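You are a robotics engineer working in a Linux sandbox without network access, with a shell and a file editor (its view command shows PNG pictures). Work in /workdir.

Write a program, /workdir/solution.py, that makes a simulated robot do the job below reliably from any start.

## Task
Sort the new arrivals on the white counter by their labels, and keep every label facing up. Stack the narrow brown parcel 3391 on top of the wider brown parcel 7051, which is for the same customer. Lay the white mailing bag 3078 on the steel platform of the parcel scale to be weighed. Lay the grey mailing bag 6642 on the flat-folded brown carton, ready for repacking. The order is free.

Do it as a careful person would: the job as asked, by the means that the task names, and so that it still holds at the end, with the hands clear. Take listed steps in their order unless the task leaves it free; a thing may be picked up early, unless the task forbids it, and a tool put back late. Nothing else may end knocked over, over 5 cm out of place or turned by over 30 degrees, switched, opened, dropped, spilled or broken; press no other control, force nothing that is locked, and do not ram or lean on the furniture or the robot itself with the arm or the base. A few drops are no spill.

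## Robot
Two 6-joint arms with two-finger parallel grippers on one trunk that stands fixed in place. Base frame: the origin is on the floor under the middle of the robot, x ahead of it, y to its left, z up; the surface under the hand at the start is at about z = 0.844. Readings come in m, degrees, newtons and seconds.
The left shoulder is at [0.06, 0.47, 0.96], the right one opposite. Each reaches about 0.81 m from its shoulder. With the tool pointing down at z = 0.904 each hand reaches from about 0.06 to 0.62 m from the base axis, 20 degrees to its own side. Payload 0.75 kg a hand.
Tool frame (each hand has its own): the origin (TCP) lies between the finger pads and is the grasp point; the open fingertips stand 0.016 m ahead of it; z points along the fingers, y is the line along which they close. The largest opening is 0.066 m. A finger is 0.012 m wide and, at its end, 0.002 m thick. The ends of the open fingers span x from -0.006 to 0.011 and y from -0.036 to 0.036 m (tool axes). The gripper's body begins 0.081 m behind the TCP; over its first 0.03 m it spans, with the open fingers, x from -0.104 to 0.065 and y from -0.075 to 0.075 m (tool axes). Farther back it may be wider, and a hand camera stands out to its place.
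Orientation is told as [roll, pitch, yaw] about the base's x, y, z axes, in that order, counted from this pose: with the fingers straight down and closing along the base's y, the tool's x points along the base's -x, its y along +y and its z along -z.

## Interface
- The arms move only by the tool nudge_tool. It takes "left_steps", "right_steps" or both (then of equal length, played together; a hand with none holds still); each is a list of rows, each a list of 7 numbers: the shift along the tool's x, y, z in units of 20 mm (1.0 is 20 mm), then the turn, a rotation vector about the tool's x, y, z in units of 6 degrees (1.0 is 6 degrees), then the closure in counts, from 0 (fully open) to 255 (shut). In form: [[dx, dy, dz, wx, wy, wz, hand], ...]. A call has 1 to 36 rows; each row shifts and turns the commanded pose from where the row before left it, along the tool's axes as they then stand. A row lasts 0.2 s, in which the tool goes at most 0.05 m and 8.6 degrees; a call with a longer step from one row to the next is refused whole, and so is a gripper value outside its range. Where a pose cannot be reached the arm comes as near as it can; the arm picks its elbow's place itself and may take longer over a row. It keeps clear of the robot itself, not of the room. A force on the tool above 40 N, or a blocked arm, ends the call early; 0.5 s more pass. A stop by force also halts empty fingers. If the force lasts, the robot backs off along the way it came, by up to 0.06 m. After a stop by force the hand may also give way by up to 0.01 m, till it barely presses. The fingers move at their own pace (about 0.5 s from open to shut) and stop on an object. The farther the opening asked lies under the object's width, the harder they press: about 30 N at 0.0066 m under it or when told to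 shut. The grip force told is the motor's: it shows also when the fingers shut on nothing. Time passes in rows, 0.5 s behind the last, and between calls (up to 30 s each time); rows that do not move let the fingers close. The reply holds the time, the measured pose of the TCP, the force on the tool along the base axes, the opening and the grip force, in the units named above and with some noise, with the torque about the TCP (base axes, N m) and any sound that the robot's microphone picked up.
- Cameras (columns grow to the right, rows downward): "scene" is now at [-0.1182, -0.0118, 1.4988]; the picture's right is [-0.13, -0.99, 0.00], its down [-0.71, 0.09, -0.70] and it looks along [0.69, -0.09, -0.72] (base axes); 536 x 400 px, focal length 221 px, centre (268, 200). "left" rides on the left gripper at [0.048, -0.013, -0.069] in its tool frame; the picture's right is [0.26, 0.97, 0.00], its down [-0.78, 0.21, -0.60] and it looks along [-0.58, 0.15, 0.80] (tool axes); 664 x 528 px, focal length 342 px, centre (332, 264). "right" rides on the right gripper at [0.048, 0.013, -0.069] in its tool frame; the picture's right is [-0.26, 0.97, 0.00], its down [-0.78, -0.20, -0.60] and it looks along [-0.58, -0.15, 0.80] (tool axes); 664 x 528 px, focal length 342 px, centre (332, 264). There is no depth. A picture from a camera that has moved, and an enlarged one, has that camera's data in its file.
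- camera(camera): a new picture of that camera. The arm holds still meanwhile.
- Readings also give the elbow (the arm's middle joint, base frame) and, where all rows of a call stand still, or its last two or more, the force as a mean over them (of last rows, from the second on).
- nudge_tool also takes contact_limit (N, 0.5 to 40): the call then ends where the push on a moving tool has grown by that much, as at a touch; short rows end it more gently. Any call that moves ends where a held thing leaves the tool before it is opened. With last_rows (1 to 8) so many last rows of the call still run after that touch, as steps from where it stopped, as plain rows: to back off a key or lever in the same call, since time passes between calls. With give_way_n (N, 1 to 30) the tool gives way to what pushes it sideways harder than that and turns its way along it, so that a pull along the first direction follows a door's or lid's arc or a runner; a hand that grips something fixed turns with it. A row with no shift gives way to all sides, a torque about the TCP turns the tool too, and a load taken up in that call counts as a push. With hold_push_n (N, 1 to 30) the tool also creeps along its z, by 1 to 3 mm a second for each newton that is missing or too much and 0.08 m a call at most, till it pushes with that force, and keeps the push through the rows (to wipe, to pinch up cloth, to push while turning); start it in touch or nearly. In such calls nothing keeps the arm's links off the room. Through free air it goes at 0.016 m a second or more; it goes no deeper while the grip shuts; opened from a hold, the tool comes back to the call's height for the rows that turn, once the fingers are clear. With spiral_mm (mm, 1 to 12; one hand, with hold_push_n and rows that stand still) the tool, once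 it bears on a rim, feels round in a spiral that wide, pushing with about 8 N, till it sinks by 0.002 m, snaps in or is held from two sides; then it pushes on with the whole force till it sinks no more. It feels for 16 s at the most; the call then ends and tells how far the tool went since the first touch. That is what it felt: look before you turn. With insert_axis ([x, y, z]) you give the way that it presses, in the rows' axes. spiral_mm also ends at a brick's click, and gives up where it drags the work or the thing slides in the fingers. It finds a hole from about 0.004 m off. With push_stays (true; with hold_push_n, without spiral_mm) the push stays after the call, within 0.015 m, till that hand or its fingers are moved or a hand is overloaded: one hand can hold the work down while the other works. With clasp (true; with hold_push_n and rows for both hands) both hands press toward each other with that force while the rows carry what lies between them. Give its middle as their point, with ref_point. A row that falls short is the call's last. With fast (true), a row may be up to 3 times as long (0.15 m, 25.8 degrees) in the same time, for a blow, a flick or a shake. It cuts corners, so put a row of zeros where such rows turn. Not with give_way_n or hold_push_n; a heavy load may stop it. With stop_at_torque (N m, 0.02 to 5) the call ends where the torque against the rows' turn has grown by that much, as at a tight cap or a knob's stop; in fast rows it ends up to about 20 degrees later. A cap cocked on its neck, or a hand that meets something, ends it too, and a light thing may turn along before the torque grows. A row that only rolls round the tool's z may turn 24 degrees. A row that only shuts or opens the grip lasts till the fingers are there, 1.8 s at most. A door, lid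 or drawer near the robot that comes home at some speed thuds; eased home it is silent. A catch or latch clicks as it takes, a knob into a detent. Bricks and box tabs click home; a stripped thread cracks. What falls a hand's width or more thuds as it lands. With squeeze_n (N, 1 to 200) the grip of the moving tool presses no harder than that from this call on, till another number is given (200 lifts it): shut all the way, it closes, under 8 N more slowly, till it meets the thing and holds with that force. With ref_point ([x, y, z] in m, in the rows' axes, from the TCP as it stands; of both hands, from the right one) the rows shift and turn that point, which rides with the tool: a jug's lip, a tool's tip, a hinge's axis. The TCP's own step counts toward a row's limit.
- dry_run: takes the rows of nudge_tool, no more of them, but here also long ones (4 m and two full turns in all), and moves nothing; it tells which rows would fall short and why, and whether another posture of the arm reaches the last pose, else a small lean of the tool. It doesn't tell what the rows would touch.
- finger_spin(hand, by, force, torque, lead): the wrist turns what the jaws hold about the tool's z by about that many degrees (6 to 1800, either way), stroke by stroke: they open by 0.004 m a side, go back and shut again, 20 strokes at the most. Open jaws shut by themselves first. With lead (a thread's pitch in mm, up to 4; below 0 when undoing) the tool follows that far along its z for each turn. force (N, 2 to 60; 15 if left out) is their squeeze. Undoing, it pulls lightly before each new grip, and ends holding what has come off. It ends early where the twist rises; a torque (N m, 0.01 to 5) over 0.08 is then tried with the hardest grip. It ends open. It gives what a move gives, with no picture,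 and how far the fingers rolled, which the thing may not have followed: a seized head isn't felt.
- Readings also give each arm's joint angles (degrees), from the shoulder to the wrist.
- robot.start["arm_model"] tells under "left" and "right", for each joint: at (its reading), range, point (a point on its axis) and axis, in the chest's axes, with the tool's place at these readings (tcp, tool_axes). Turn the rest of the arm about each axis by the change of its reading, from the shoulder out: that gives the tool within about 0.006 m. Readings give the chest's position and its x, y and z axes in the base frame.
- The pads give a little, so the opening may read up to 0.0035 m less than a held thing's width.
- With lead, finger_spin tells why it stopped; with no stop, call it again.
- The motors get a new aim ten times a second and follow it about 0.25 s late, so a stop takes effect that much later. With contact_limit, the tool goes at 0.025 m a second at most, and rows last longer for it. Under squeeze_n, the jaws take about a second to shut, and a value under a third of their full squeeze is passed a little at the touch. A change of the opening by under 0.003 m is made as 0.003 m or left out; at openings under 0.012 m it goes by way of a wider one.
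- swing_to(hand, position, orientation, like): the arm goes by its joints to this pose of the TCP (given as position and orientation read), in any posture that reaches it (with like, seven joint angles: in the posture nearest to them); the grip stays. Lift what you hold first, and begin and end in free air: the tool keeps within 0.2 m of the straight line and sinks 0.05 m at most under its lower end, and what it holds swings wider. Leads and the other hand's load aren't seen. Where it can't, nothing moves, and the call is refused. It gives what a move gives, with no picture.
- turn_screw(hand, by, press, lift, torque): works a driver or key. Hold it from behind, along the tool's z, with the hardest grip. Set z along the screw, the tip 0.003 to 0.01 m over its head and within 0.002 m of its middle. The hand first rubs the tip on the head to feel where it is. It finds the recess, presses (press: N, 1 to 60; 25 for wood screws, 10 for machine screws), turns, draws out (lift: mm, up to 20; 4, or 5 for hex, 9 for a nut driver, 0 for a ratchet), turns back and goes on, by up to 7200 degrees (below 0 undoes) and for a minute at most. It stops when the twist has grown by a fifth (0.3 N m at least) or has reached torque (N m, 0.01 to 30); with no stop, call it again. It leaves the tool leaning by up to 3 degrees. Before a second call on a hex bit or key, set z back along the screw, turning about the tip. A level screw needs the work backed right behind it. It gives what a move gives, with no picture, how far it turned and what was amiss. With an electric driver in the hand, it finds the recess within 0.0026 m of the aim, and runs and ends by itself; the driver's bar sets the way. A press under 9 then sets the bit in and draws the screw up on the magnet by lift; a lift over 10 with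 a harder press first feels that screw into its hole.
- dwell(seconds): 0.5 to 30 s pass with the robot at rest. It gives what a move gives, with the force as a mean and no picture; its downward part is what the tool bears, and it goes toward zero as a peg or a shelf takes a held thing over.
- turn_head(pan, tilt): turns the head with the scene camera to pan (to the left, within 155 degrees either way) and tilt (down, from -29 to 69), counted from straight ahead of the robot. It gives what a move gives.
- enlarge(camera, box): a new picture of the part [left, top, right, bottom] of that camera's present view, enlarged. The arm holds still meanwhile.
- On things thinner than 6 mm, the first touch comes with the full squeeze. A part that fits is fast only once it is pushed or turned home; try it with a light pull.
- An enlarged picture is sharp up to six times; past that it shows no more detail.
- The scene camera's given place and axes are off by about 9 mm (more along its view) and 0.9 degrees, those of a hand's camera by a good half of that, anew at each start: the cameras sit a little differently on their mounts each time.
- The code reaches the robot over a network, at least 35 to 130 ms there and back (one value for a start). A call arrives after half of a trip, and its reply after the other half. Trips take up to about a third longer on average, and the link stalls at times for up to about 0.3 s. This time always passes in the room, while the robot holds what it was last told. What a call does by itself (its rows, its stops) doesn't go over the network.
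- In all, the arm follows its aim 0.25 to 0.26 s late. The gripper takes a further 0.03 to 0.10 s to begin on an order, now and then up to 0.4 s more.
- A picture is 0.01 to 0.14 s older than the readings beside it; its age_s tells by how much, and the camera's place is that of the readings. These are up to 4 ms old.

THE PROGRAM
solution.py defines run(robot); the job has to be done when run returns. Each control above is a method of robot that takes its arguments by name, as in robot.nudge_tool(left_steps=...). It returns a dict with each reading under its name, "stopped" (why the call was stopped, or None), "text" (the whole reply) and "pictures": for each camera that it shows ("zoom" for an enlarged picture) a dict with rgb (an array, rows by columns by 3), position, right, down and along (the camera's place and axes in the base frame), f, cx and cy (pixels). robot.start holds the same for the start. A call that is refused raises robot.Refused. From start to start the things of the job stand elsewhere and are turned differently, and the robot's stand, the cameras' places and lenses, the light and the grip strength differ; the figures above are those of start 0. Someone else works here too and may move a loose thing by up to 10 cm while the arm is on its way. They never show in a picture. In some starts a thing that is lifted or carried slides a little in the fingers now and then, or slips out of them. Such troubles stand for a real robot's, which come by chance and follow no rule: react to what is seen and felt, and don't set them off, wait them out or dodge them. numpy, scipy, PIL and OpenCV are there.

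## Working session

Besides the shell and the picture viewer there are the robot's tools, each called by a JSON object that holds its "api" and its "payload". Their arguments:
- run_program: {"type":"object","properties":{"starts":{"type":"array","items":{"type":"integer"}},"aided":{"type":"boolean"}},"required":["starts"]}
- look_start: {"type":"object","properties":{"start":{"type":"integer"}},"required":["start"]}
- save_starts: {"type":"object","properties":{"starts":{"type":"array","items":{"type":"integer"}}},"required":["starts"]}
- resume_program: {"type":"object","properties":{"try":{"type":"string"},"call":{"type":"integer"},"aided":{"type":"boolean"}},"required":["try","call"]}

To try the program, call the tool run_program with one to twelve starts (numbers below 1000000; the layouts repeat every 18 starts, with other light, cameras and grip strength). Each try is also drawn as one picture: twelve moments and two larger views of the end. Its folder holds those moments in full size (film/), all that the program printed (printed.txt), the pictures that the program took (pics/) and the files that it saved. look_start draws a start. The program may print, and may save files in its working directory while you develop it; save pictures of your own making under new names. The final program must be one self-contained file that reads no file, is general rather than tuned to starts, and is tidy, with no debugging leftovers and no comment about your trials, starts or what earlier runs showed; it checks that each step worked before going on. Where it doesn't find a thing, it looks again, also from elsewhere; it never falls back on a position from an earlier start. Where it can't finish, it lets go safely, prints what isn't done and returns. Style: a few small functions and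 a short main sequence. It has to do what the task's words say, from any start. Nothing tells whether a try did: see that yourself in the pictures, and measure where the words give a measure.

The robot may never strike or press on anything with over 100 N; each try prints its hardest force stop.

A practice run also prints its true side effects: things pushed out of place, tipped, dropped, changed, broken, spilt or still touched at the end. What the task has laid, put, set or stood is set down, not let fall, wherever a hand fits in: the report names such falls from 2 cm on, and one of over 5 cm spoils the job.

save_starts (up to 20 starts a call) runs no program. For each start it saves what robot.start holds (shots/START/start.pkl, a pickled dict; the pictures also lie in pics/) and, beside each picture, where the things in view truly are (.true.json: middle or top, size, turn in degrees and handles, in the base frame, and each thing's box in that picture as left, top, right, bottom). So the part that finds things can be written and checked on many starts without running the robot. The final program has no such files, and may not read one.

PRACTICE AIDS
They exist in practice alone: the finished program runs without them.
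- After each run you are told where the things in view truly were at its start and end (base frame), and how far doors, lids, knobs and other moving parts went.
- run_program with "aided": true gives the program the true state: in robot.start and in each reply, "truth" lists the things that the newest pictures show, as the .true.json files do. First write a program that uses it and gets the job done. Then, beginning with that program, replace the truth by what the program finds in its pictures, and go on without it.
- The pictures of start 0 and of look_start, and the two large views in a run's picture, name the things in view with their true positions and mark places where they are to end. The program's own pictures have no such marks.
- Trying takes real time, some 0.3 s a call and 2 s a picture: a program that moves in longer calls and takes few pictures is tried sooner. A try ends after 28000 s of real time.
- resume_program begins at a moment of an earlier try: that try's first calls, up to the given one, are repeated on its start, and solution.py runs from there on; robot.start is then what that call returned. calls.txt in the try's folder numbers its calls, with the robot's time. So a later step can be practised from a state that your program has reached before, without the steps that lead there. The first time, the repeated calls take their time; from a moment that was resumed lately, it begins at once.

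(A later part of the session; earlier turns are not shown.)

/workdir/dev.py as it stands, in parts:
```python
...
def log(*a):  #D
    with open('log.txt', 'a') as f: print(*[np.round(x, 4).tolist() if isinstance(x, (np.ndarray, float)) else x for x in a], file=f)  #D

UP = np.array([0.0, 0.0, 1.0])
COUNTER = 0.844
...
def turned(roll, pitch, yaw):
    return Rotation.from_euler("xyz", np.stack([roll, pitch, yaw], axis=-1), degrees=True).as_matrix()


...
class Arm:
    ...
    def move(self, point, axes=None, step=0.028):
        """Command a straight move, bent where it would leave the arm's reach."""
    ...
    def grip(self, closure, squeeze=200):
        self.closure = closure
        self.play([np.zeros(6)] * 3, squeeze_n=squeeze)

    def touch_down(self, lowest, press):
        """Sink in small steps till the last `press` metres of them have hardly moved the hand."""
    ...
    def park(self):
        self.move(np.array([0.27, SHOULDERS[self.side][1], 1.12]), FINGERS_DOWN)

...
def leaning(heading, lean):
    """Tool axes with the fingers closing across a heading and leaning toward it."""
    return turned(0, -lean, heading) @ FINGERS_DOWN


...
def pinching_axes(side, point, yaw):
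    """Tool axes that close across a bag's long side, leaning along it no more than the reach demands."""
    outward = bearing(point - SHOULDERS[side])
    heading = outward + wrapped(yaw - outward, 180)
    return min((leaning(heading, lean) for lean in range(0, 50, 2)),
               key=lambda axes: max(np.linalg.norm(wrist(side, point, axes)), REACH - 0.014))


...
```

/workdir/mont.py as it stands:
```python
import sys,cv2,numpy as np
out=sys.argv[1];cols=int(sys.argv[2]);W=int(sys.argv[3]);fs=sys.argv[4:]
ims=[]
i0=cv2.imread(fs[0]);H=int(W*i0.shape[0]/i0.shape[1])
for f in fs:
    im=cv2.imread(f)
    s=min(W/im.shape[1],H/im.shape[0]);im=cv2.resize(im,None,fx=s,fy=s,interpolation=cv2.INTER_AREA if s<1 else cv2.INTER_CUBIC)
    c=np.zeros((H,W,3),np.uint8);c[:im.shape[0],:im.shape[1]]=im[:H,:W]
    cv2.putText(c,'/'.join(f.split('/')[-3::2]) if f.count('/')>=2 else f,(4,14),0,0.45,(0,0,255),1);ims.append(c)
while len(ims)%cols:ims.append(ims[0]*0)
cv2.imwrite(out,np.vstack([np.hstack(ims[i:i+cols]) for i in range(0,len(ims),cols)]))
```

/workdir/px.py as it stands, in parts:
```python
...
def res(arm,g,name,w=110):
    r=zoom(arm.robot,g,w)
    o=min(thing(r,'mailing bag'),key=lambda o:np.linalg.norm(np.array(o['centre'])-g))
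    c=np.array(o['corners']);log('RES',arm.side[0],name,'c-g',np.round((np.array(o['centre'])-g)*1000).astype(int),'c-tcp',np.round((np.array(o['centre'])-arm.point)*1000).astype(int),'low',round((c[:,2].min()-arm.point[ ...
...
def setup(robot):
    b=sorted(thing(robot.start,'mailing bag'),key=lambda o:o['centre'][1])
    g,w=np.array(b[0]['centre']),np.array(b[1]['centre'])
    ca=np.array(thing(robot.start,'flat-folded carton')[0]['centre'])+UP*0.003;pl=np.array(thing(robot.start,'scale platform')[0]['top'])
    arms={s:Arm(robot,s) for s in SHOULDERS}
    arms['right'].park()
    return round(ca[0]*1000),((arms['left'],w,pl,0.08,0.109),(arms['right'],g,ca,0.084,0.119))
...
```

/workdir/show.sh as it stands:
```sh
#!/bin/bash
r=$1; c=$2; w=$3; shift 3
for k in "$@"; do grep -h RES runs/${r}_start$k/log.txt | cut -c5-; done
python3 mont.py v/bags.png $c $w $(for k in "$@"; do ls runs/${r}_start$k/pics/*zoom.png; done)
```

```bash
cd /workdir && ./show.sh 018 6 310 1 7 12 9 10 13
```

```text
l A t60 carried c-g [12, -90, 33] c-tcp [17, -38, -93] low -163 top 156 area 0.001 gap 0.0
l A t60 40 c-g [27, -24, 33] c-tcp [37, -62, -74] low -152 top 135 area 0.0187 gap 0.0
l A t60 end c-g [-93, 165, 120] c-tcp [32, 24, -105] low -182 top 246 area 0.0014 gap 0.03
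r A t60 carried c-g [16, 94, 52] c-tcp [21, 40, -94] low -209 top 166 area 0.015 gap 0.0011
r A t60 40 c-g [17, 7, 34] c-tcp [25, 56, -88] low -165 top 135 area 0.0219 gap 0.0012
r A t60 end c-g [19, -38, 22] c-tcp [143, 102, -241] low -250 top 58 area 0.0308 gap 0.03
l A t40 carried c-g [228, -22, -134] c-tcp [233, 28, -262] low -266 top -106 area 0.0314 gap 0.0
l A t40 40 c-g [228, -22, -84] c-tcp [237, -62, -186] low -190 top -56 area 0.0314 gap 0.0
l A t40 end c-g [228, -22, -34] c-tcp [354, -166, -261] low -265 top -6 area 0.0314 gap 0.03
stopped in row 12 (right hand): the force on the tool passed its limit at 40 N (the readings are from after the stop); the commanded pose is now the measured one
l B t60 carried c-g [6, -44, 23] c-tcp [11, -37, -104] low -186 top 142 area 0.0057 gap 0.0003
l B t60 40 c-g [12, 10, 25] c-tcp [22, -73, -80] low -149 top 111 area 0.0205 gap 0.0
l B t60 end c-g [19, 29, 22] c-tcp [146, -162, -205] low -215 top 52 area 0.0257 gap 0.0304
r B t60 carried c-g [21, 44, 38] c-tcp [27, 37, -106] low -175 top 161 area 0.0012 gap 0.0
r B t60 40 c-g [22, -28, 38] c-tcp [31, 69, -83] low -165 top 141 area 0.0174 gap 0.0
stopped in row 5 (right hand): the held thing left the tool; the commanded pose is now the measured one
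l C 46 carried c-g [11, -64, 45] c-tcp [17, -26, -81] low -171 top 146 area 0.0105 gap 0.0024
l C 46 40 c-g [12, 13, 25] c-tcp [20, -41, -77] low -142 top 111 area 0.0175 gap 0.002
l C 46 end c-g [13, 42, 29] c-tcp [141, -150, -195] low -213 top 68 area 0.0228 gap 0.0303
r C 46 carried c-g [12, 87, 72] c-tcp [16, 51, -76] low -121 top 179 area 0.0097 gap 0.0017
r C 46 40 c-g [21, -15, 49] c-tcp [29, 50, -73] low -165 top 160 area 0.0188 gap 0.002
r C 46 end c-g [19, -63, 29] c-tcp [145, 92, -234] low -242 top 76 area 0.026 gap 0.0299
l C 24 carried c-g [-6, -93, 16] c-tcp [0, -56, -111] low -191 top 141 area 0.0006 gap 0.0
l C 24 40 c-g [12, -23, 28] c-tcp [19, -76, -75] low -110 top 138 area 0.0011 gap 0.0
l C 24 end c-g [20, 27, 26] c-tcp [147, -166, -202] low -229 top 55 area 0.0263 gap 0.03
r C 24 carried c-g [19, 82, 52] c-tcp [24, 45, -92] low -172 top 181 area 0.0163 gap 0.0007
r C 24 40 c-g [14, -20, 29] c-tcp [24, 47, -92] low -170 top 158 area 0.0167 gap 0.0005
r C 24 end c-g [8, -61, 25] c-tcp [159, 76, -239] low -258 top 89 area 0.0257 gap 0.0296
l C sq12 carried c-g [223, -31, -132] c-tcp [228, 8, -263] low -271 top -117 area 0.0343 gap 0.0
l C sq12 40 c-g [223, -31, -82] c-tcp [232, -83, -188] low -196 top -67 area 0.0343 gap 0.0
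l C sq12 end c-g [223, -31, -32] c-tcp [350, -223, -257] low -265 top -17 area 0.0343 gap 0.0301
r C sq12 carried c-g [24, 102, 67] c-tcp [30, 62, -77] low -184 top 175 area 0.021 gap 0.0014
r C sq12 40 c-g [19, 6, 45] c-tcp [30, 70, -75] low -166 top 158 area 0.0227 gap 0.0013
r C sq12 end c-g [20, -68, 32] c-tcp [164, 51, -232] low -250 top 80 area 0.0253 gap 0.0302
```

View /workdir/v/bags.png

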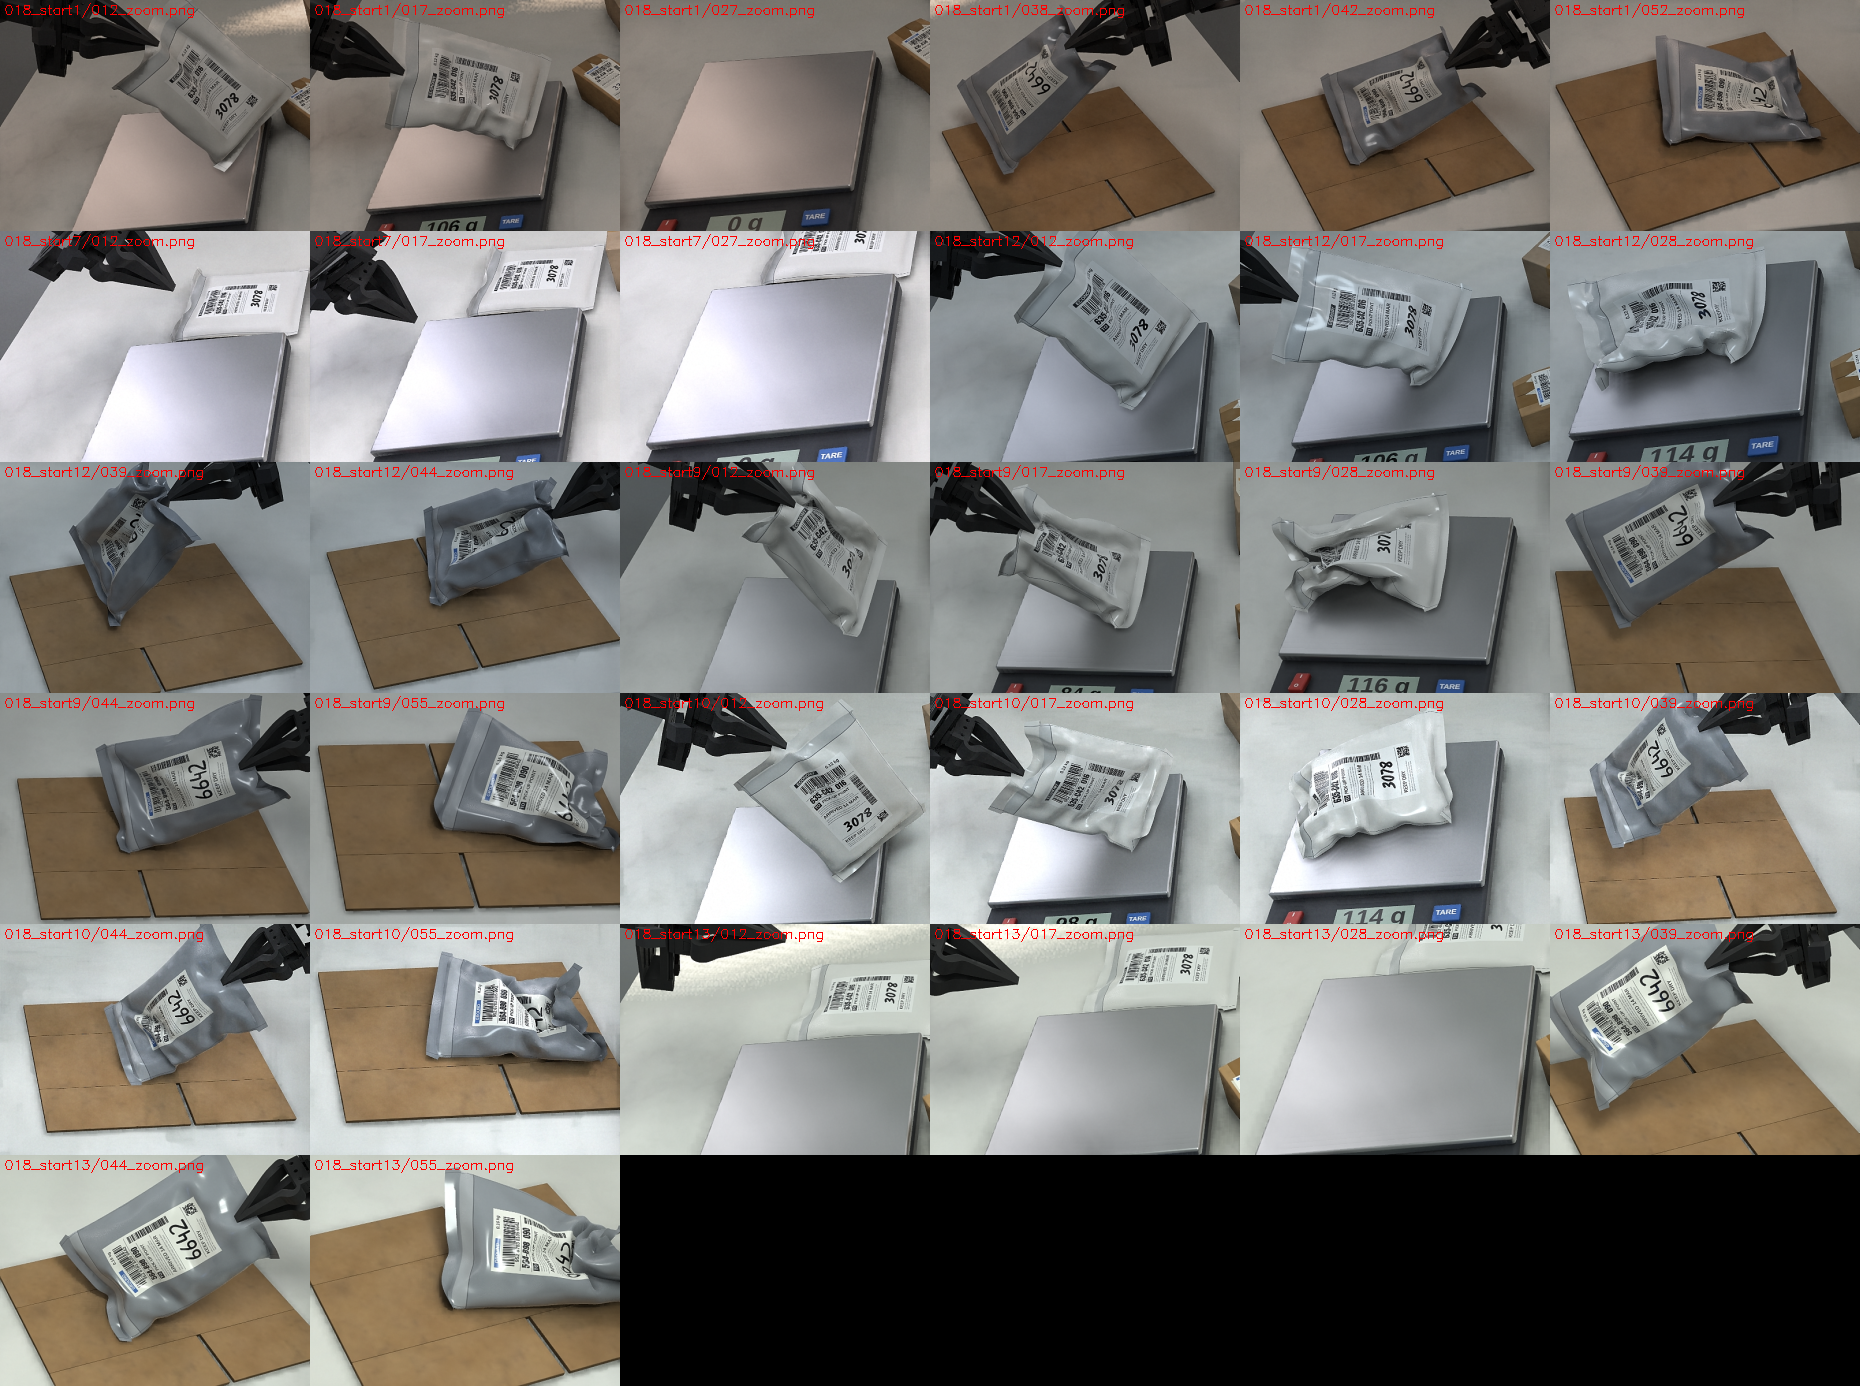

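```bash
cd /workdir && cat > p11.py <<'EOF'
def press(arm,p,axes,shut,name=None):
    arm.closure=shut
    arm.move(p+0.09*UP,axes);arm.move(p+0.03*UP,step=0.012);arm.touch_down(p[2]-0.02,0.012)
def pinch(arm,c,g,dx,dy,yaw,mode,name):
    s=1 if arm.side=='left' else -1
    off=np.array([dx,s*dy,0])
    e=np.array([c[0],c[1],0.86])+off
    R=pinching_axes(arm.side,e+0.02*UP,90+s*yaw)
    log('RES lean',round(np.degrees(np.arccos(-R[2,2]))))
    tip=R[:,2]*0.016*[1,1,0];e=e-tip
    arm.closure=0
    arm.move(e+0.12*UP,R);arm.move(e+0.05*UP,step=0.015);arm.move(e+0.008*UP,step=0.01);arm.touch_down(COUNTER-0.012,0.012)
    arm.grip(255)
    arm.move(e+0.06*UP,step=0.015)
    arm.move(np.array([e[0],e[1],g[2]+0.17]),turned(0,-20,0)@R,step=0.02)
    arm.move(g+off-tip+0.15*UP,R,step=0.025);res(arm,g+0.05*UP,name+' carried',130)
    arm.move(g+off-tip+0.03*UP,step=0.012);arm.touch_down(g[2]-0.02,0.016)
    arm.grip(0)
    arm.move(arm.aim+0.1*UP);arm.park();res(arm,g,name+' laid')
    if mode=='x':
        for _ in range(2):
            press(arm,g+off,leaning(-90*s,0),255);arm.grip(0);arm.move(arm.aim+0.08*UP)
    if mode=='y':
        for _ in range(2):
            press(arm,g+[0.02,0,0],leaning(0,0),255);arm.grip(0);arm.move(arm.aim+0.08*UP)
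    if mode=='pat':
        for d in (-0.045,0.045):
            press(arm,g+[0.01,d,0],leaning(-90*s,0),0);arm.move(arm.aim+0.09*UP)
    arm.park();res(arm,g,name+' end')
def run(robot):
    k,jobs=setup(robot)
    for arm,c,t,half,hl in jobs:
      try:
        if k==396:pinch(arm,c,t,-0.02,0.015,0,'x','x')
        if k==392:pinch(arm,c,t,-0.02,0.015,0,'y','y')
        if k==412:pinch(arm,c,t,-0.02,0.015,0,'pat','pat')
        if k==400:pinch(arm,c,t,0,0,40,'pat','diag pat')
        if k==427:pinch(arm,c,t,-0.04,0,0,'pat','near pat')
        if k==417:pinch(arm,c,t,-0.01,0.05,0,'x','outer x')
      except Setback as w:
        log('RES',w);arm.grip(0);arm.move(arm.aim+0.1*UP);arm.park()
EOF
cat dev.py px.py p11.py > solution.py; ls runs | tail -3
```

```text
018_start13
018_start7
018_start9
```

{"api": "run_program", "payload": {"starts": [1,7,12,9,10,13], "aided": true}}

```text
start 1: the program ran to its end; ended at 106 s after 59 calls; force stops 2, the hardest at 48 N; side effects: none; picture: runs/019_start1/film.png
truly, at the start (base frame, m): parcel middle [0.466, 0.11, 0.881], turned -46.0 degrees; parcel middle [0.679, 0.057, 0.891], turned -68.0 degrees; mailing bag middle [0.624, 0.299, 0.854]; scale platform top [0.399, 0.33, 0.888], turned -90.0 degrees; mailing bag middle [0.638, -0.232, 0.855]; flat-folded carton middle [0.396, -0.331, 0.847], turned -77.0 degrees; scale tare key middle [0.254, 0.25, 0.877], slid to -0.0 (shut 0.0, open 0.002); parcel scale middle [0.37, 0.33, 0.866], turned -90.0 degrees; scale power switch middle [0.255, 0.415, 0.879], turned to 12.0 degrees (shut -12.0, open 12.0)
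truly, at the end (base frame, m): parcel middle [0.466, 0.11, 0.881], turned -46.0 degrees; parcel middle [0.679, 0.057, 0.891], turned -68.0 degrees; mailing bag middle [0.368, 0.325, 0.915]; mailing bag middle [0.354, -0.323, 0.88]; flat-folded carton middle [0.396, -0.331, 0.847], turned -77.0 degrees; scale power switch middle [0.255, 0.415, 0.879], turned to 12.0 degrees (shut -12.0, open 12.0); parcel scale middle [0.37, 0.33, 0.866], turned -90.0 degrees; scale tare key middle [0.254, 0.25, 0.877], slid to -0.0 (shut 0.0, open 0.002)
truly, parts that move: scale tare key slides from 0 (shut) to 2 (open) mm: -0 at the start, -0 to -0 on the way, -0 at the end; scale power switch turns from -12 (shut) to 12 (open) degrees: 12 at the start, 12 to 12 on the way, 12 at the end

start 7: the program ran to its end; ended at 132 s after 88 calls; force stops 0; side effects: none; picture: runs/019_start7/film.png
truly, at the start (base frame, m): parcel middle [0.403, 0.067, 0.881], turned -96.0 degrees; parcel middle [0.655, 0.071, 0.891], turned 1.0 degrees; mailing bag middle [0.624, 0.299, 0.854]; scale platform top [0.399, 0.33, 0.888], turned -90.0 degrees; mailing bag middle [0.638, -0.232, 0.855]; flat-folded carton middle [0.392, -0.323, 0.847], turned -94.0 degrees; scale tare key middle [0.254, 0.25, 0.877], slid to -0.0 (shut 0.0, open 0.002); parcel scale middle [0.37, 0.33, 0.866], turned -90.0 degrees; scale power switch middle [0.255, 0.415, 0.879], turned to 12.0 degrees (shut -12.0, open 12.0)
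truly, at the end (base frame, m): parcel middle [0.403, 0.067, 0.881], turned -96.0 degrees; parcel middle [0.655, 0.071, 0.891], turned 1.0 degrees; mailing bag middle [0.418, 0.31, 0.908]; scale platform top [0.399, 0.33, 0.888], turned -90.0 degrees; mailing bag middle [0.388, -0.369, 0.877]; flat-folded carton middle [0.392, -0.323, 0.847], turned -94.0 degrees; scale power switch middle [0.255, 0.415, 0.879], turned to 12.0 degrees (shut -12.0, open 12.0); parcel scale middle [0.37, 0.33, 0.866], turned -90.0 degrees; scale tare key middle [0.254, 0.25, 0.877], slid to -0.0 (shut 0.0, open 0.002)
truly, parts that move: scale tare key slides from 0 (shut) to 2 (open) mm: -0 at the start, -0 to -0 on the way, -0 at the end; scale power switch turns from -12 (shut) to 12 (open) degrees: 12 at the start, 12 to 12 on the way, 12 at the end

start 12: the program ran to its end; ended at 129 s after 93 calls; force stops 0; side effects: none; picture: runs/019_start12/film.png
truly, at the start (base frame, m): parcel middle [0.321, 0.046, 0.881], turned 17.0 degrees; parcel middle [0.575, 0.01, 0.891], turned -125.0 degrees; mailing bag middle [0.624, 0.248, 0.854]; scale platform top [0.399, 0.28, 0.888], turned -90.0 degrees; mailing bag middle [0.638, -0.282, 0.855]; flat-folded carton middle [0.412, -0.315, 0.847], turned 95.0 degrees; scale tare key middle [0.254, 0.2, 0.877], slid to -0.0 (shut 0.0, open 0.002); parcel scale middle [0.37, 0.28, 0.866], turned -90.0 degrees; scale power switch middle [0.255, 0.365, 0.879], turned to 12.0 degrees (shut -12.0, open 12.0)
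truly, at the end (base frame, m): parcel middle [0.321, 0.046, 0.881], turned 17.0 degrees; parcel middle [0.575, 0.01, 0.891], turned -125.0 degrees; mailing bag middle [0.373, 0.288, 0.905]; scale platform top [0.399, 0.28, 0.888], turned -90.0 degrees; mailing bag middle [0.391, -0.327, 0.877]; flat-folded carton middle [0.412, -0.315, 0.847], turned 95.0 degrees; scale power switch middle [0.255, 0.365, 0.879], turned to 12.0 degrees (shut -12.0, open 12.0); parcel scale middle [0.37, 0.28, 0.866], turned -90.0 degrees; scale tare key middle [0.254, 0.2, 0.877], slid to -0.0 (shut 0.0, open 0.002)
truly, parts that move: scale tare key slides from 0 (shut) to 2 (open) mm: -0 at the start, -0 to -0 on the way, -0 at the end; scale power switch turns from -12 (shut) to 12 (open) degrees: 12 at the start, 12 to 12 on the way, 12 at the end

start 9: the program ran to its end; ended at 123 s after 90 calls; force stops 0; side effects: none; picture: runs/019_start9/film.png
truly, at the start (base frame, m): parcel middle [0.395, 0.002, 0.881], turned -148.0 degrees; parcel middle [0.649, 0.04, 0.891], turned 95.0 degrees; mailing bag middle [0.624, 0.248, 0.854]; scale platform top [0.399, 0.28, 0.888], turned -90.0 degrees; mailing bag middle [0.638, -0.282, 0.855]; flat-folded carton middle [0.4, -0.317, 0.847], turned 93.0 degrees; scale tare key middle [0.254, 0.2, 0.877], slid to -0.0 (shut 0.0, open 0.002); parcel scale middle [0.37, 0.28, 0.866], turned -90.0 degrees; scale power switch middle [0.255, 0.365, 0.879], turned to 12.0 degrees (shut -12.0, open 12.0)
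truly, at the end (base frame, m): parcel middle [0.395, 0.002, 0.881], turned -148.0 degrees; parcel middle [0.649, 0.04, 0.891], turned 95.0 degrees; mailing bag middle [0.392, 0.27, 0.916]; scale platform top [0.399, 0.28, 0.888], turned -90.0 degrees; mailing bag middle [0.383, -0.312, 0.877]; flat-folded carton middle [0.4, -0.317, 0.847], turned 93.0 degrees; scale power switch middle [0.255, 0.365, 0.879], turned to 12.0 degrees (shut -12.0, open 12.0); parcel scale middle [0.37, 0.28, 0.866], turned -90.0 degrees; scale tare key middle [0.254, 0.2, 0.877], slid to -0.0 (shut 0.0, open 0.002)
truly, parts that move: scale tare key slides from 0 (shut) to 2 (open) mm: -0 at the start, -0 to -0 on the way, -0 at the end; scale power switch turns from -12 (shut) to 12 (open) degrees: 12 at the start, 12 to 12 on the way, 12 at the end

start 10: the program ran to its end; ended at 127 s after 90 calls; force stops 0; side effects: none; picture: runs/019_start10/film.png
truly, at the start (base frame, m): parcel middle [0.322, 0.017, 0.881], turned -62.0 degrees; parcel middle [0.623, 0.003, 0.891], turned 114.0 degrees; mailing bag middle [0.624, 0.249, 0.854]; scale platform top [0.399, 0.28, 0.888], turned -90.0 degrees; mailing bag middle [0.639, -0.285, 0.855]; flat-folded carton middle [0.427, -0.333, 0.847], turned -91.0 degrees; scale tare key middle [0.254, 0.2, 0.877], slid to -0.0 (shut 0.0, open 0.002); parcel scale middle [0.37, 0.28, 0.866], turned -90.0 degrees; scale power switch middle [0.255, 0.365, 0.879], turned to 12.0 degrees (shut -12.0, open 12.0)
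truly, at the end (base frame, m): parcel middle [0.322, 0.017, 0.881], turned -62.0 degrees; parcel middle [0.623, 0.003, 0.891], turned 114.0 degrees; mailing bag middle [0.396, 0.277, 0.915]; scale platform top [0.399, 0.28, 0.888], turned -90.0 degrees; mailing bag middle [0.403, -0.333, 0.87]; flat-folded carton middle [0.426, -0.333, 0.847], turned -91.0 degrees; scale power switch middle [0.255, 0.365, 0.879], turned to 12.0 degrees (shut -12.0, open 12.0); parcel scale middle [0.37, 0.28, 0.866], turned -90.0 degrees; scale tare key middle [0.254, 0.2, 0.877], slid to -0.0 (shut 0.0, open 0.002)
truly, parts that move: scale tare key slides from 0 (shut) to 2 (open) mm: -0 at the start, -0 to -0 on the way, -0 at the end; scale power switch turns from -12 (shut) to 12 (open) degrees: 12 at the start, 12 to 12 on the way, 12 at the end

start 13: the program ran to its end; ended at 143 s after 99 calls; force stops 0; side effects: none; picture: runs/019_start13/film.png
truly, at the start (base frame, m): parcel middle [0.32, 0.077, 0.881], turned -59.0 degrees; parcel middle [0.563, 0.009, 0.891], turned -94.0 degrees; mailing bag middle [0.624, 0.248, 0.854]; scale platform top [0.399, 0.28, 0.888], turned -90.0 degrees; mailing bag middle [0.638, -0.283, 0.855]; flat-folded carton middle [0.417, -0.352, 0.847], turned -79.0 degrees; scale tare key middle [0.254, 0.2, 0.877], slid to -0.0 (shut 0.0, open 0.002); parcel scale middle [0.37, 0.28, 0.866], turned -90.0 degrees; scale power switch middle [0.255, 0.365, 0.879], turned to 12.0 degrees (shut -12.0, open 12.0)
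truly, at the end (base frame, m): parcel middle [0.32, 0.077, 0.881], turned -59.0 degrees; parcel middle [0.563, 0.009, 0.891], turned -94.0 degrees; mailing bag middle [0.452, 0.287, 0.909]; scale platform top [0.399, 0.28, 0.888], turned -90.0 degrees; mailing bag middle [0.398, -0.367, 0.868]; flat-folded carton middle [0.417, -0.352, 0.847], turned -79.0 degrees; scale power switch middle [0.255, 0.365, 0.879], turned to 12.0 degrees (shut -12.0, open 12.0); parcel scale middle [0.37, 0.28, 0.866], turned -90.0 degrees; scale tare key middle [0.254, 0.2, 0.877], slid to -0.0 (shut 0.0, open 0.002)
truly, parts that move: scale tare key slides from 0 (shut) to 2 (open) mm: -0 at the start, -0 to -0 on the way, -0 at the end; scale power switch turns from -12 (shut) to 12 (open) degrees: 12 at the start, 12 to 12 on the way, 12 at the end
```

```bash
cd /workdir && ./show.sh 019 6 310 1 7 12 9 10 13
```

```text
lean 0
l x carried c-g [-4, 4, 76] c-tcp [12, -11, -18] low -60 top 114 area 0.0184 gap 0.0033
stopped in row 1 (left hand): the force on the tool passed its limit at 48 N (the readings are from after the stop); the commanded pose is now the measured one
lean 30
r x carried c-g [3, -8, 7] c-tcp [15, 17, -84] low -134 top 81 area 0.018 gap 0.0016
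r x laid c-g [-30, 6, 35] c-tcp [105, 147, -206] low -240 top 83 area 0.0196 gap 0.0658
stopped in row 1 (right hand): the force on the tool passed its limit at 48 N (the readings are from after the stop); the commanded pose is now the measured one
lean 0
l y carried c-g [8, 18, 50] c-tcp [24, 3, -45] low -79 top 98 area 0.0159 gap 0.0036
l y laid c-g [8, 19, 29] c-tcp [136, -122, -198] low -216 top 88 area 0.0169 gap 0.066
l y end c-g [19, -20, 20] c-tcp [146, -160, -208] low -228 top 79 area 0.0174 gap 0.066
lean 30
r y carried c-g [-1, -12, 12] c-tcp [15, 9, -81] low -113 top 87 area 0.0202 gap 0.0
r y laid c-g [27, -15, 32] c-tcp [148, 133, -229] low -260 top 80 area 0.0225 gap 0.0658
r y end c-g [-4, -46, 27] c-tcp [127, 105, -218] low -244 top 65 area 0.0245 gap 0.066
lean 14
l pat carried c-g [-8, 11, 72] c-tcp [7, -9, -22] low -69 top 103 area 0.0198 gap 0.0039
l pat laid c-g [-22, 7, 20] c-tcp [106, -183, -206] low -225 top 55 area 0.0256 gap 0.066
l pat end c-g [-26, 8, 17] c-tcp [102, -183, -208] low -224 top 48 area 0.0251 gap 0.066
lean 18
r pat carried c-g [-6, -6, 12] c-tcp [10, 14, -79] low -116 top 91 area 0.0187 gap 0.001
r pat laid c-g [-16, -8, 29] c-tcp [124, 147, -233] low -233 top 70 area 0.0239 gap 0.066
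r pat end c-g [-21, -12, 27] c-tcp [119, 143, -236] low -235 top 76 area 0.0208 gap 0.066
lean 14
l diag pat carried c-g [13, -4, 62] c-tcp [11, -7, -29] low -70 top 112 area 0.0139 gap 0.0031
l diag pat laid c-g [-3, -11, 34] c-tcp [125, -202, -190] low -208 top 99 area 0.0151 gap 0.0656
l diag pat end c-g [-7, -10, 28] c-tcp [120, -200, -196] low -190 top 85 area 0.0187 gap 0.0656
lean 14
r diag pat carried c-g [19, -1, 68] c-tcp [18, 3, -24] low -70 top 124 area 0.0163 gap 0.0034
r diag pat laid c-g [-1, 6, 27] c-tcp [127, 159, -235] low -261 top 68 area 0.0242 gap 0.066
r diag pat end c-g [-17, 5, 27] c-tcp [112, 159, -234] low -260 top 69 area 0.0234 gap 0.066
lean 2
l near pat carried c-g [-1, -8, 54] c-tcp [34, -6, -42] low -49 top 103 area 0.0153 gap 0.0154
l near pat laid c-g [1, -1, 30] c-tcp [129, -192, -197] low -226 top 106 area 0.0122 gap 0.066
l near pat end c-g [-3, -3, 27] c-tcp [124, -193, -197] low -219 top 100 area 0.0092 gap 0.066
lean 4
r near pat carried c-g [-12, 1, 59] c-tcp [24, 1, -31] low -93 top 101 area 0.0249 gap 0.0097
r near pat laid c-g [-24, -3, 24] c-tcp [132, 134, -238] low -261 top 60 area 0.0303 gap 0.066
r near pat end c-g [-24, 0, 20] c-tcp [132, 137, -242] low -261 top 51 area 0.0324 gap 0.066
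lean 14
l outer x carried c-g [7, 16, 64] c-tcp [12, -39, -31] low -116 top 115 area 0.0165 gap 0.0024
l outer x laid c-g [9, 0, 26] c-tcp [137, -191, -199] low -214 top 63 area 0.0223 gap 0.0654
l outer x end c-g [53, 7, 21] c-tcp [181, -185, -203] low -201 top 54 area 0.0215 gap 0.0659
lean 24
r outer x carried c-g [14, -21, 51] c-tcp [23, 33, -40] low -134 top 121 area 0.0205 gap 0.001
r outer x laid c-g [-8, -16, 23] c-tcp [136, 102, -239] low -244 top 64 area 0.0281 gap 0.0659
r outer x end c-g [-19, -15, 18] c-tcp [126, 102, -244] low -247 top 55 area 0.0317 gap 0.0659
```

View /workdir/v/bags.png

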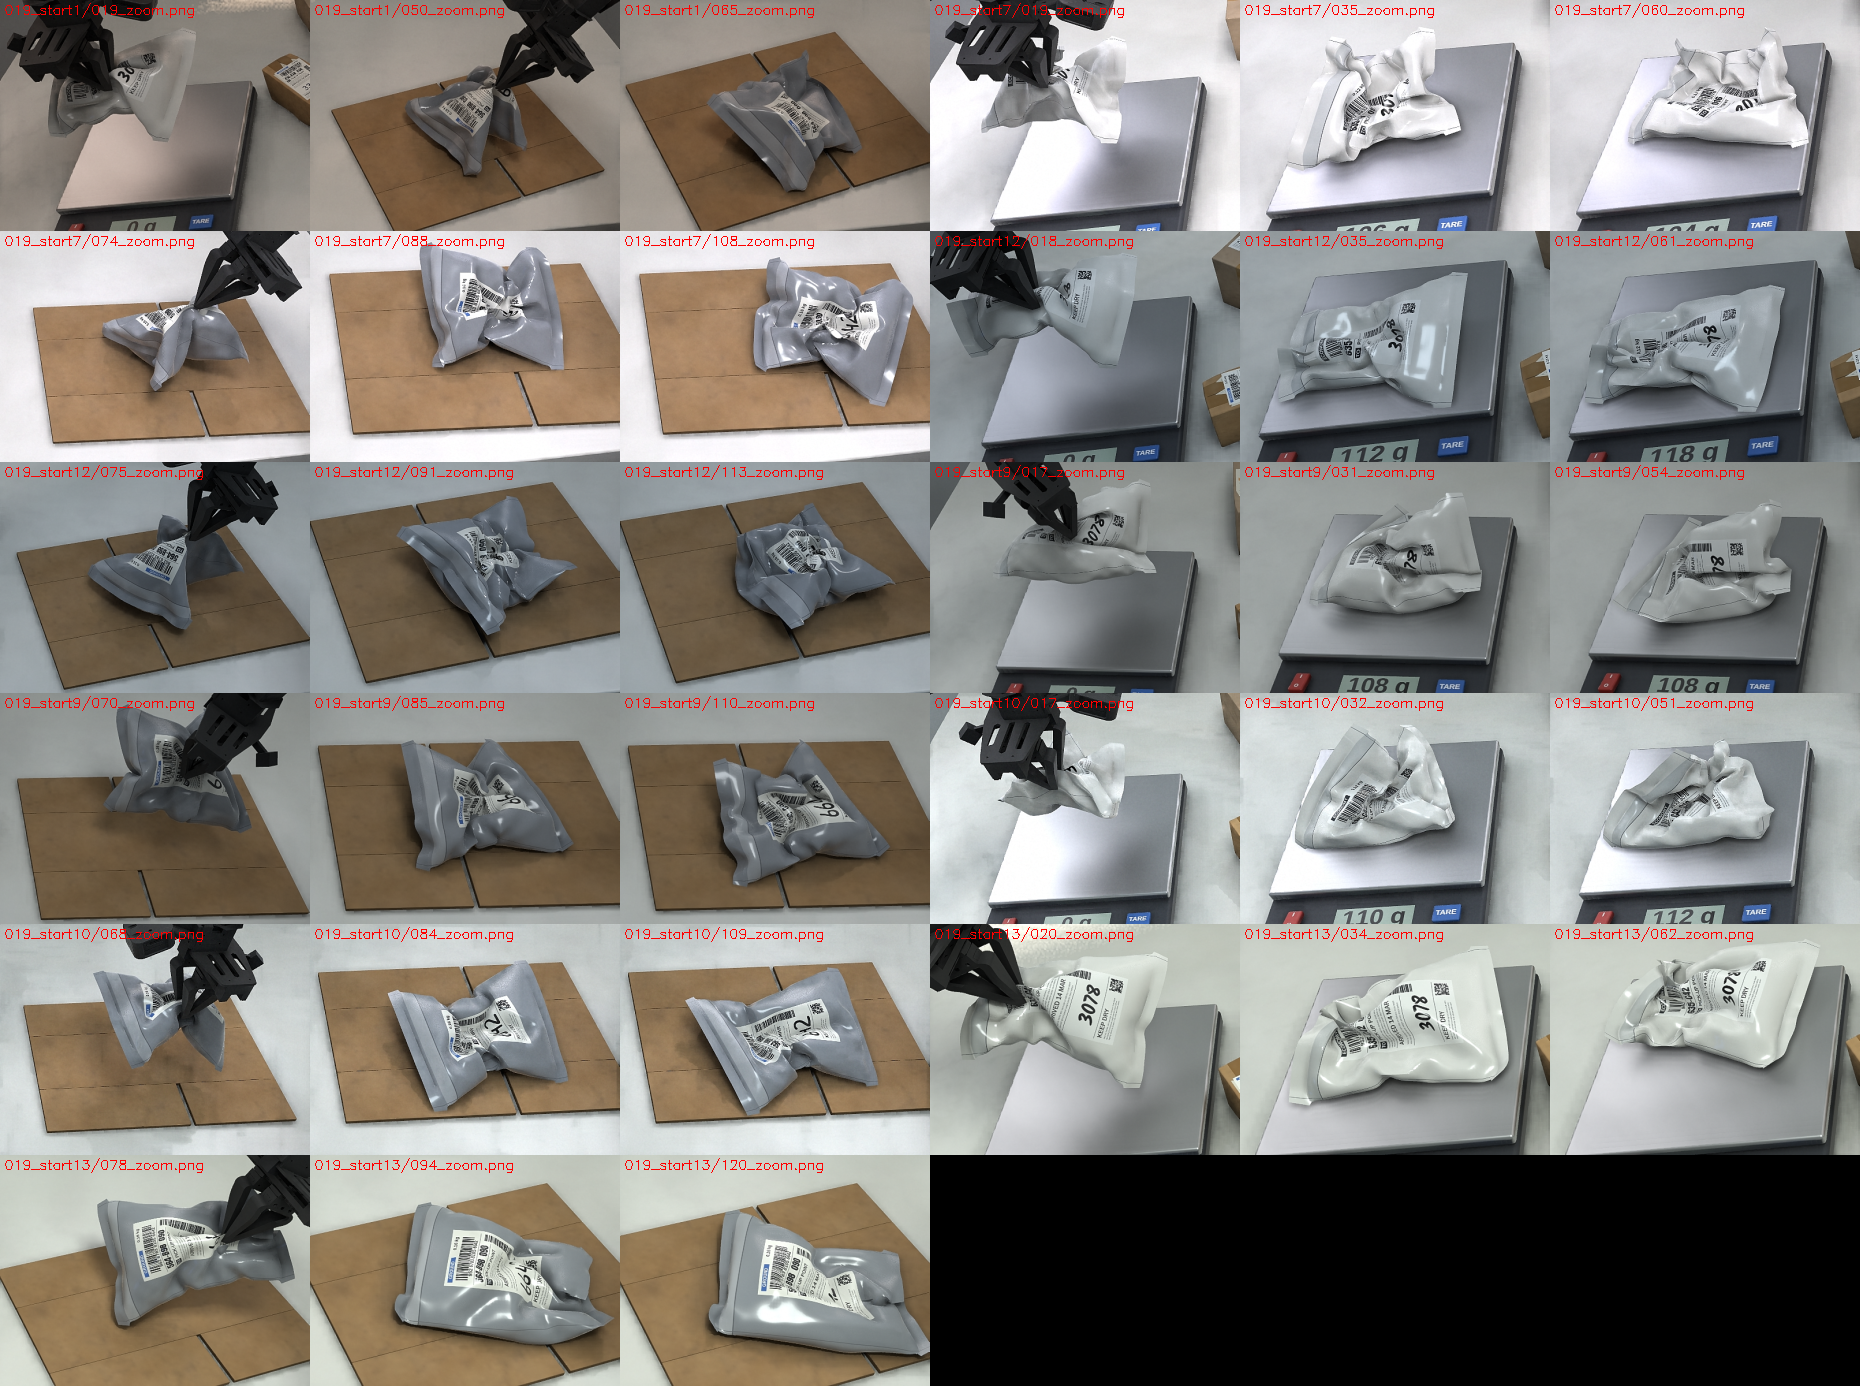

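```bash
cd /workdir && grep -B4 -A1 "passed its limit" runs/019_start1/log.txt | grep -v RES | cut -c1-190; cat > p12.py <<'EOF'
def pinch(arm,c,g,dx,dy,name,back=0.0):
    s=1 if arm.side=='left' else -1
    off=np.array([dx,s*dy,0])
    e=np.array([c[0],c[1],0.86])+off
    R=pinching_axes(arm.side,e+0.02*UP,90)
    lean=round(np.degrees(np.arccos(-R[2,2])))
    tip=R[:,2]*0.016*[1,1,0];e=e-tip
    arm.closure=0
    arm.move(e+0.12*UP,R);arm.move(e+0.05*UP,step=0.015);arm.move(e+0.008*UP,step=0.01);arm.touch_down(COUNTER-0.012,0.012)
    arm.grip(255)
    arm.move(e+0.06*UP,step=0.015)
    Rc=turned(0,-25,0)@leaning(-90*s,max(lean,back))
    arm.move(np.array([e[0],e[1]-s*0.02,g[2]+0.21]),Rc,step=0.02)
    Rc=leaning(-90*s,max(lean,back))
    arm.move(g+off-tip+0.19*UP-s*0.02*Y,Rc,step=0.025);res(arm,g+0.07*UP,name+f' lean {lean} carried',130)
    arm.move(g+off-tip+0.11*UP-s*0.02*Y,step=0.012)
    arm.move(g+off-tip+0.035*UP,R,step=0.012);arm.touch_down(g[2]-0.02,0.008)
    arm.grip(0)
    arm.move(arm.aim+0.1*UP);arm.park();res(arm,g,name+' laid')
def run(robot):
    k,jobs=setup(robot)
    for arm,c,t,half,hl in jobs:
      try:
        if k==396:pinch(arm,c,t,-0.005,0.05,'50')
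        if k==392:pinch(arm,c,t,-0.005,0.065,'65')
        if k==412:pinch(arm,c,t,-0.005,0.08,'80')
        if k==400:pinch(arm,c,t,-0.005,0.05,'50 b35',35)
        if k==427:pinch(arm,c,t,-0.005,0.065,'65 b35',35)
        if k==417:pinch(arm,c,t,-0.005,0.08,'80 b35',35)
      except Setback as w:
        log('RES',w);arm.grip(0);arm.move(arm.aim+0.1*UP);arm.park()
EOF
cat dev.py px.py p12.py > solution.py
```

```text
  l 32.4 aim [0.379, 0.345, 0.894] err [7.2, -4.0, 17.6] [-1.8, -2.7, -0.1] F [5.4, -0.1, 23.8] gap 0.0027 32.9 q [21, 3, 0, 116, 1, 58, -69]  
  l 33.2 aim [0.379, 0.345, 0.89] err [8.1, -5.0, 20.4] [-2.0, -2.9, 0.1] F [2.8, 0.9, 26.8] gap 0.0016 32.4 q [21, 4, 0, 116, 1, 58, -69]  
  l 34.0 aim [0.379, 0.345, 0.886] err [9.7, -5.2, 23.4] [-2.2, -3.5, 0.1] F [4.4, -1.4, 33.3] gap 0.0026 33.7 q [21, 4, 0, 116, 1, 57, -69]  
  l 34.8 aim [0.379, 0.345, 0.882] err [10.9, -5.7, 26.8] [-2.4, -3.9, 0.1] F [1.8, 2.4, 37.0] gap 0.002 32.8 q [21, 4, 0, 116, 1, 56, -69]  
  l 36.0 aim [0.379, 0.345, 0.882] err [14.8, -5.6, 29.5] [-2.7, -5.3, 0.5] F [-0.2, 1.3, 7.1] gap 0.0597 0.1 q [21, 3, 0, 116, 1, 55, -69] stopped in row 1 (left hand): the force on the too
  l 37.2 aim [0.3938, 0.3394, 0.9115] err [0.5, 0.8, 0.7] [0.2, -0.1, 0.0] F [-1.5, 0.4, 6.4] gap 0.0658 0.1 q [21, 3, 0, 116, 0, 55, -69]  
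--
  r 89.8 aim [0.376, -0.346, 0.94] err [-13.9, -7.2, -24.1] [-0.6, 0.2, -0.0] F [-10.9, -5.0, 0.0] gap 0.0 25.4 q [21, 0, 0, 118, 0, 62, -68]  
  r 91.4 aim [0.376, -0.346, 0.88] err [-5.8, -3.2, -12.1] [0.2, -1.5, 0.6] F [3.3, 0.3, 25.3] gap 0.0 25.5 q [22, 6, 0, 122, 0, 51, -69]  
  r 92.2 aim [0.376, -0.346, 0.876] err [-5.2, -2.9, -8.3] [0.1, -1.8, 0.6] F [1.7, -0.6, 32.7] gap 0.0 25.8 q [22, 6, 0, 122, -1, 50, -69]  
  r 93.3 aim [0.376, -0.346, 0.872] err [-3.9, -2.4, -3.0] [0.3, -2.4, 0.7] F [0.4, 1.8, 7.1] gap 0.0 25.7 q [22, 6, 0, 122, -1, 50, -68] stopped in row 1 (right hand): the force on the tool
  r 100.2 aim [0.3721, -0.3484, 0.869] err [1.3, 0.5, 1.7] [0.2, -0.4, 0.1] F [1.3, 0.8, 4.7] gap 0.0582 0.1 q [22, 6, 0, 122, -1, 50, -69]  
```

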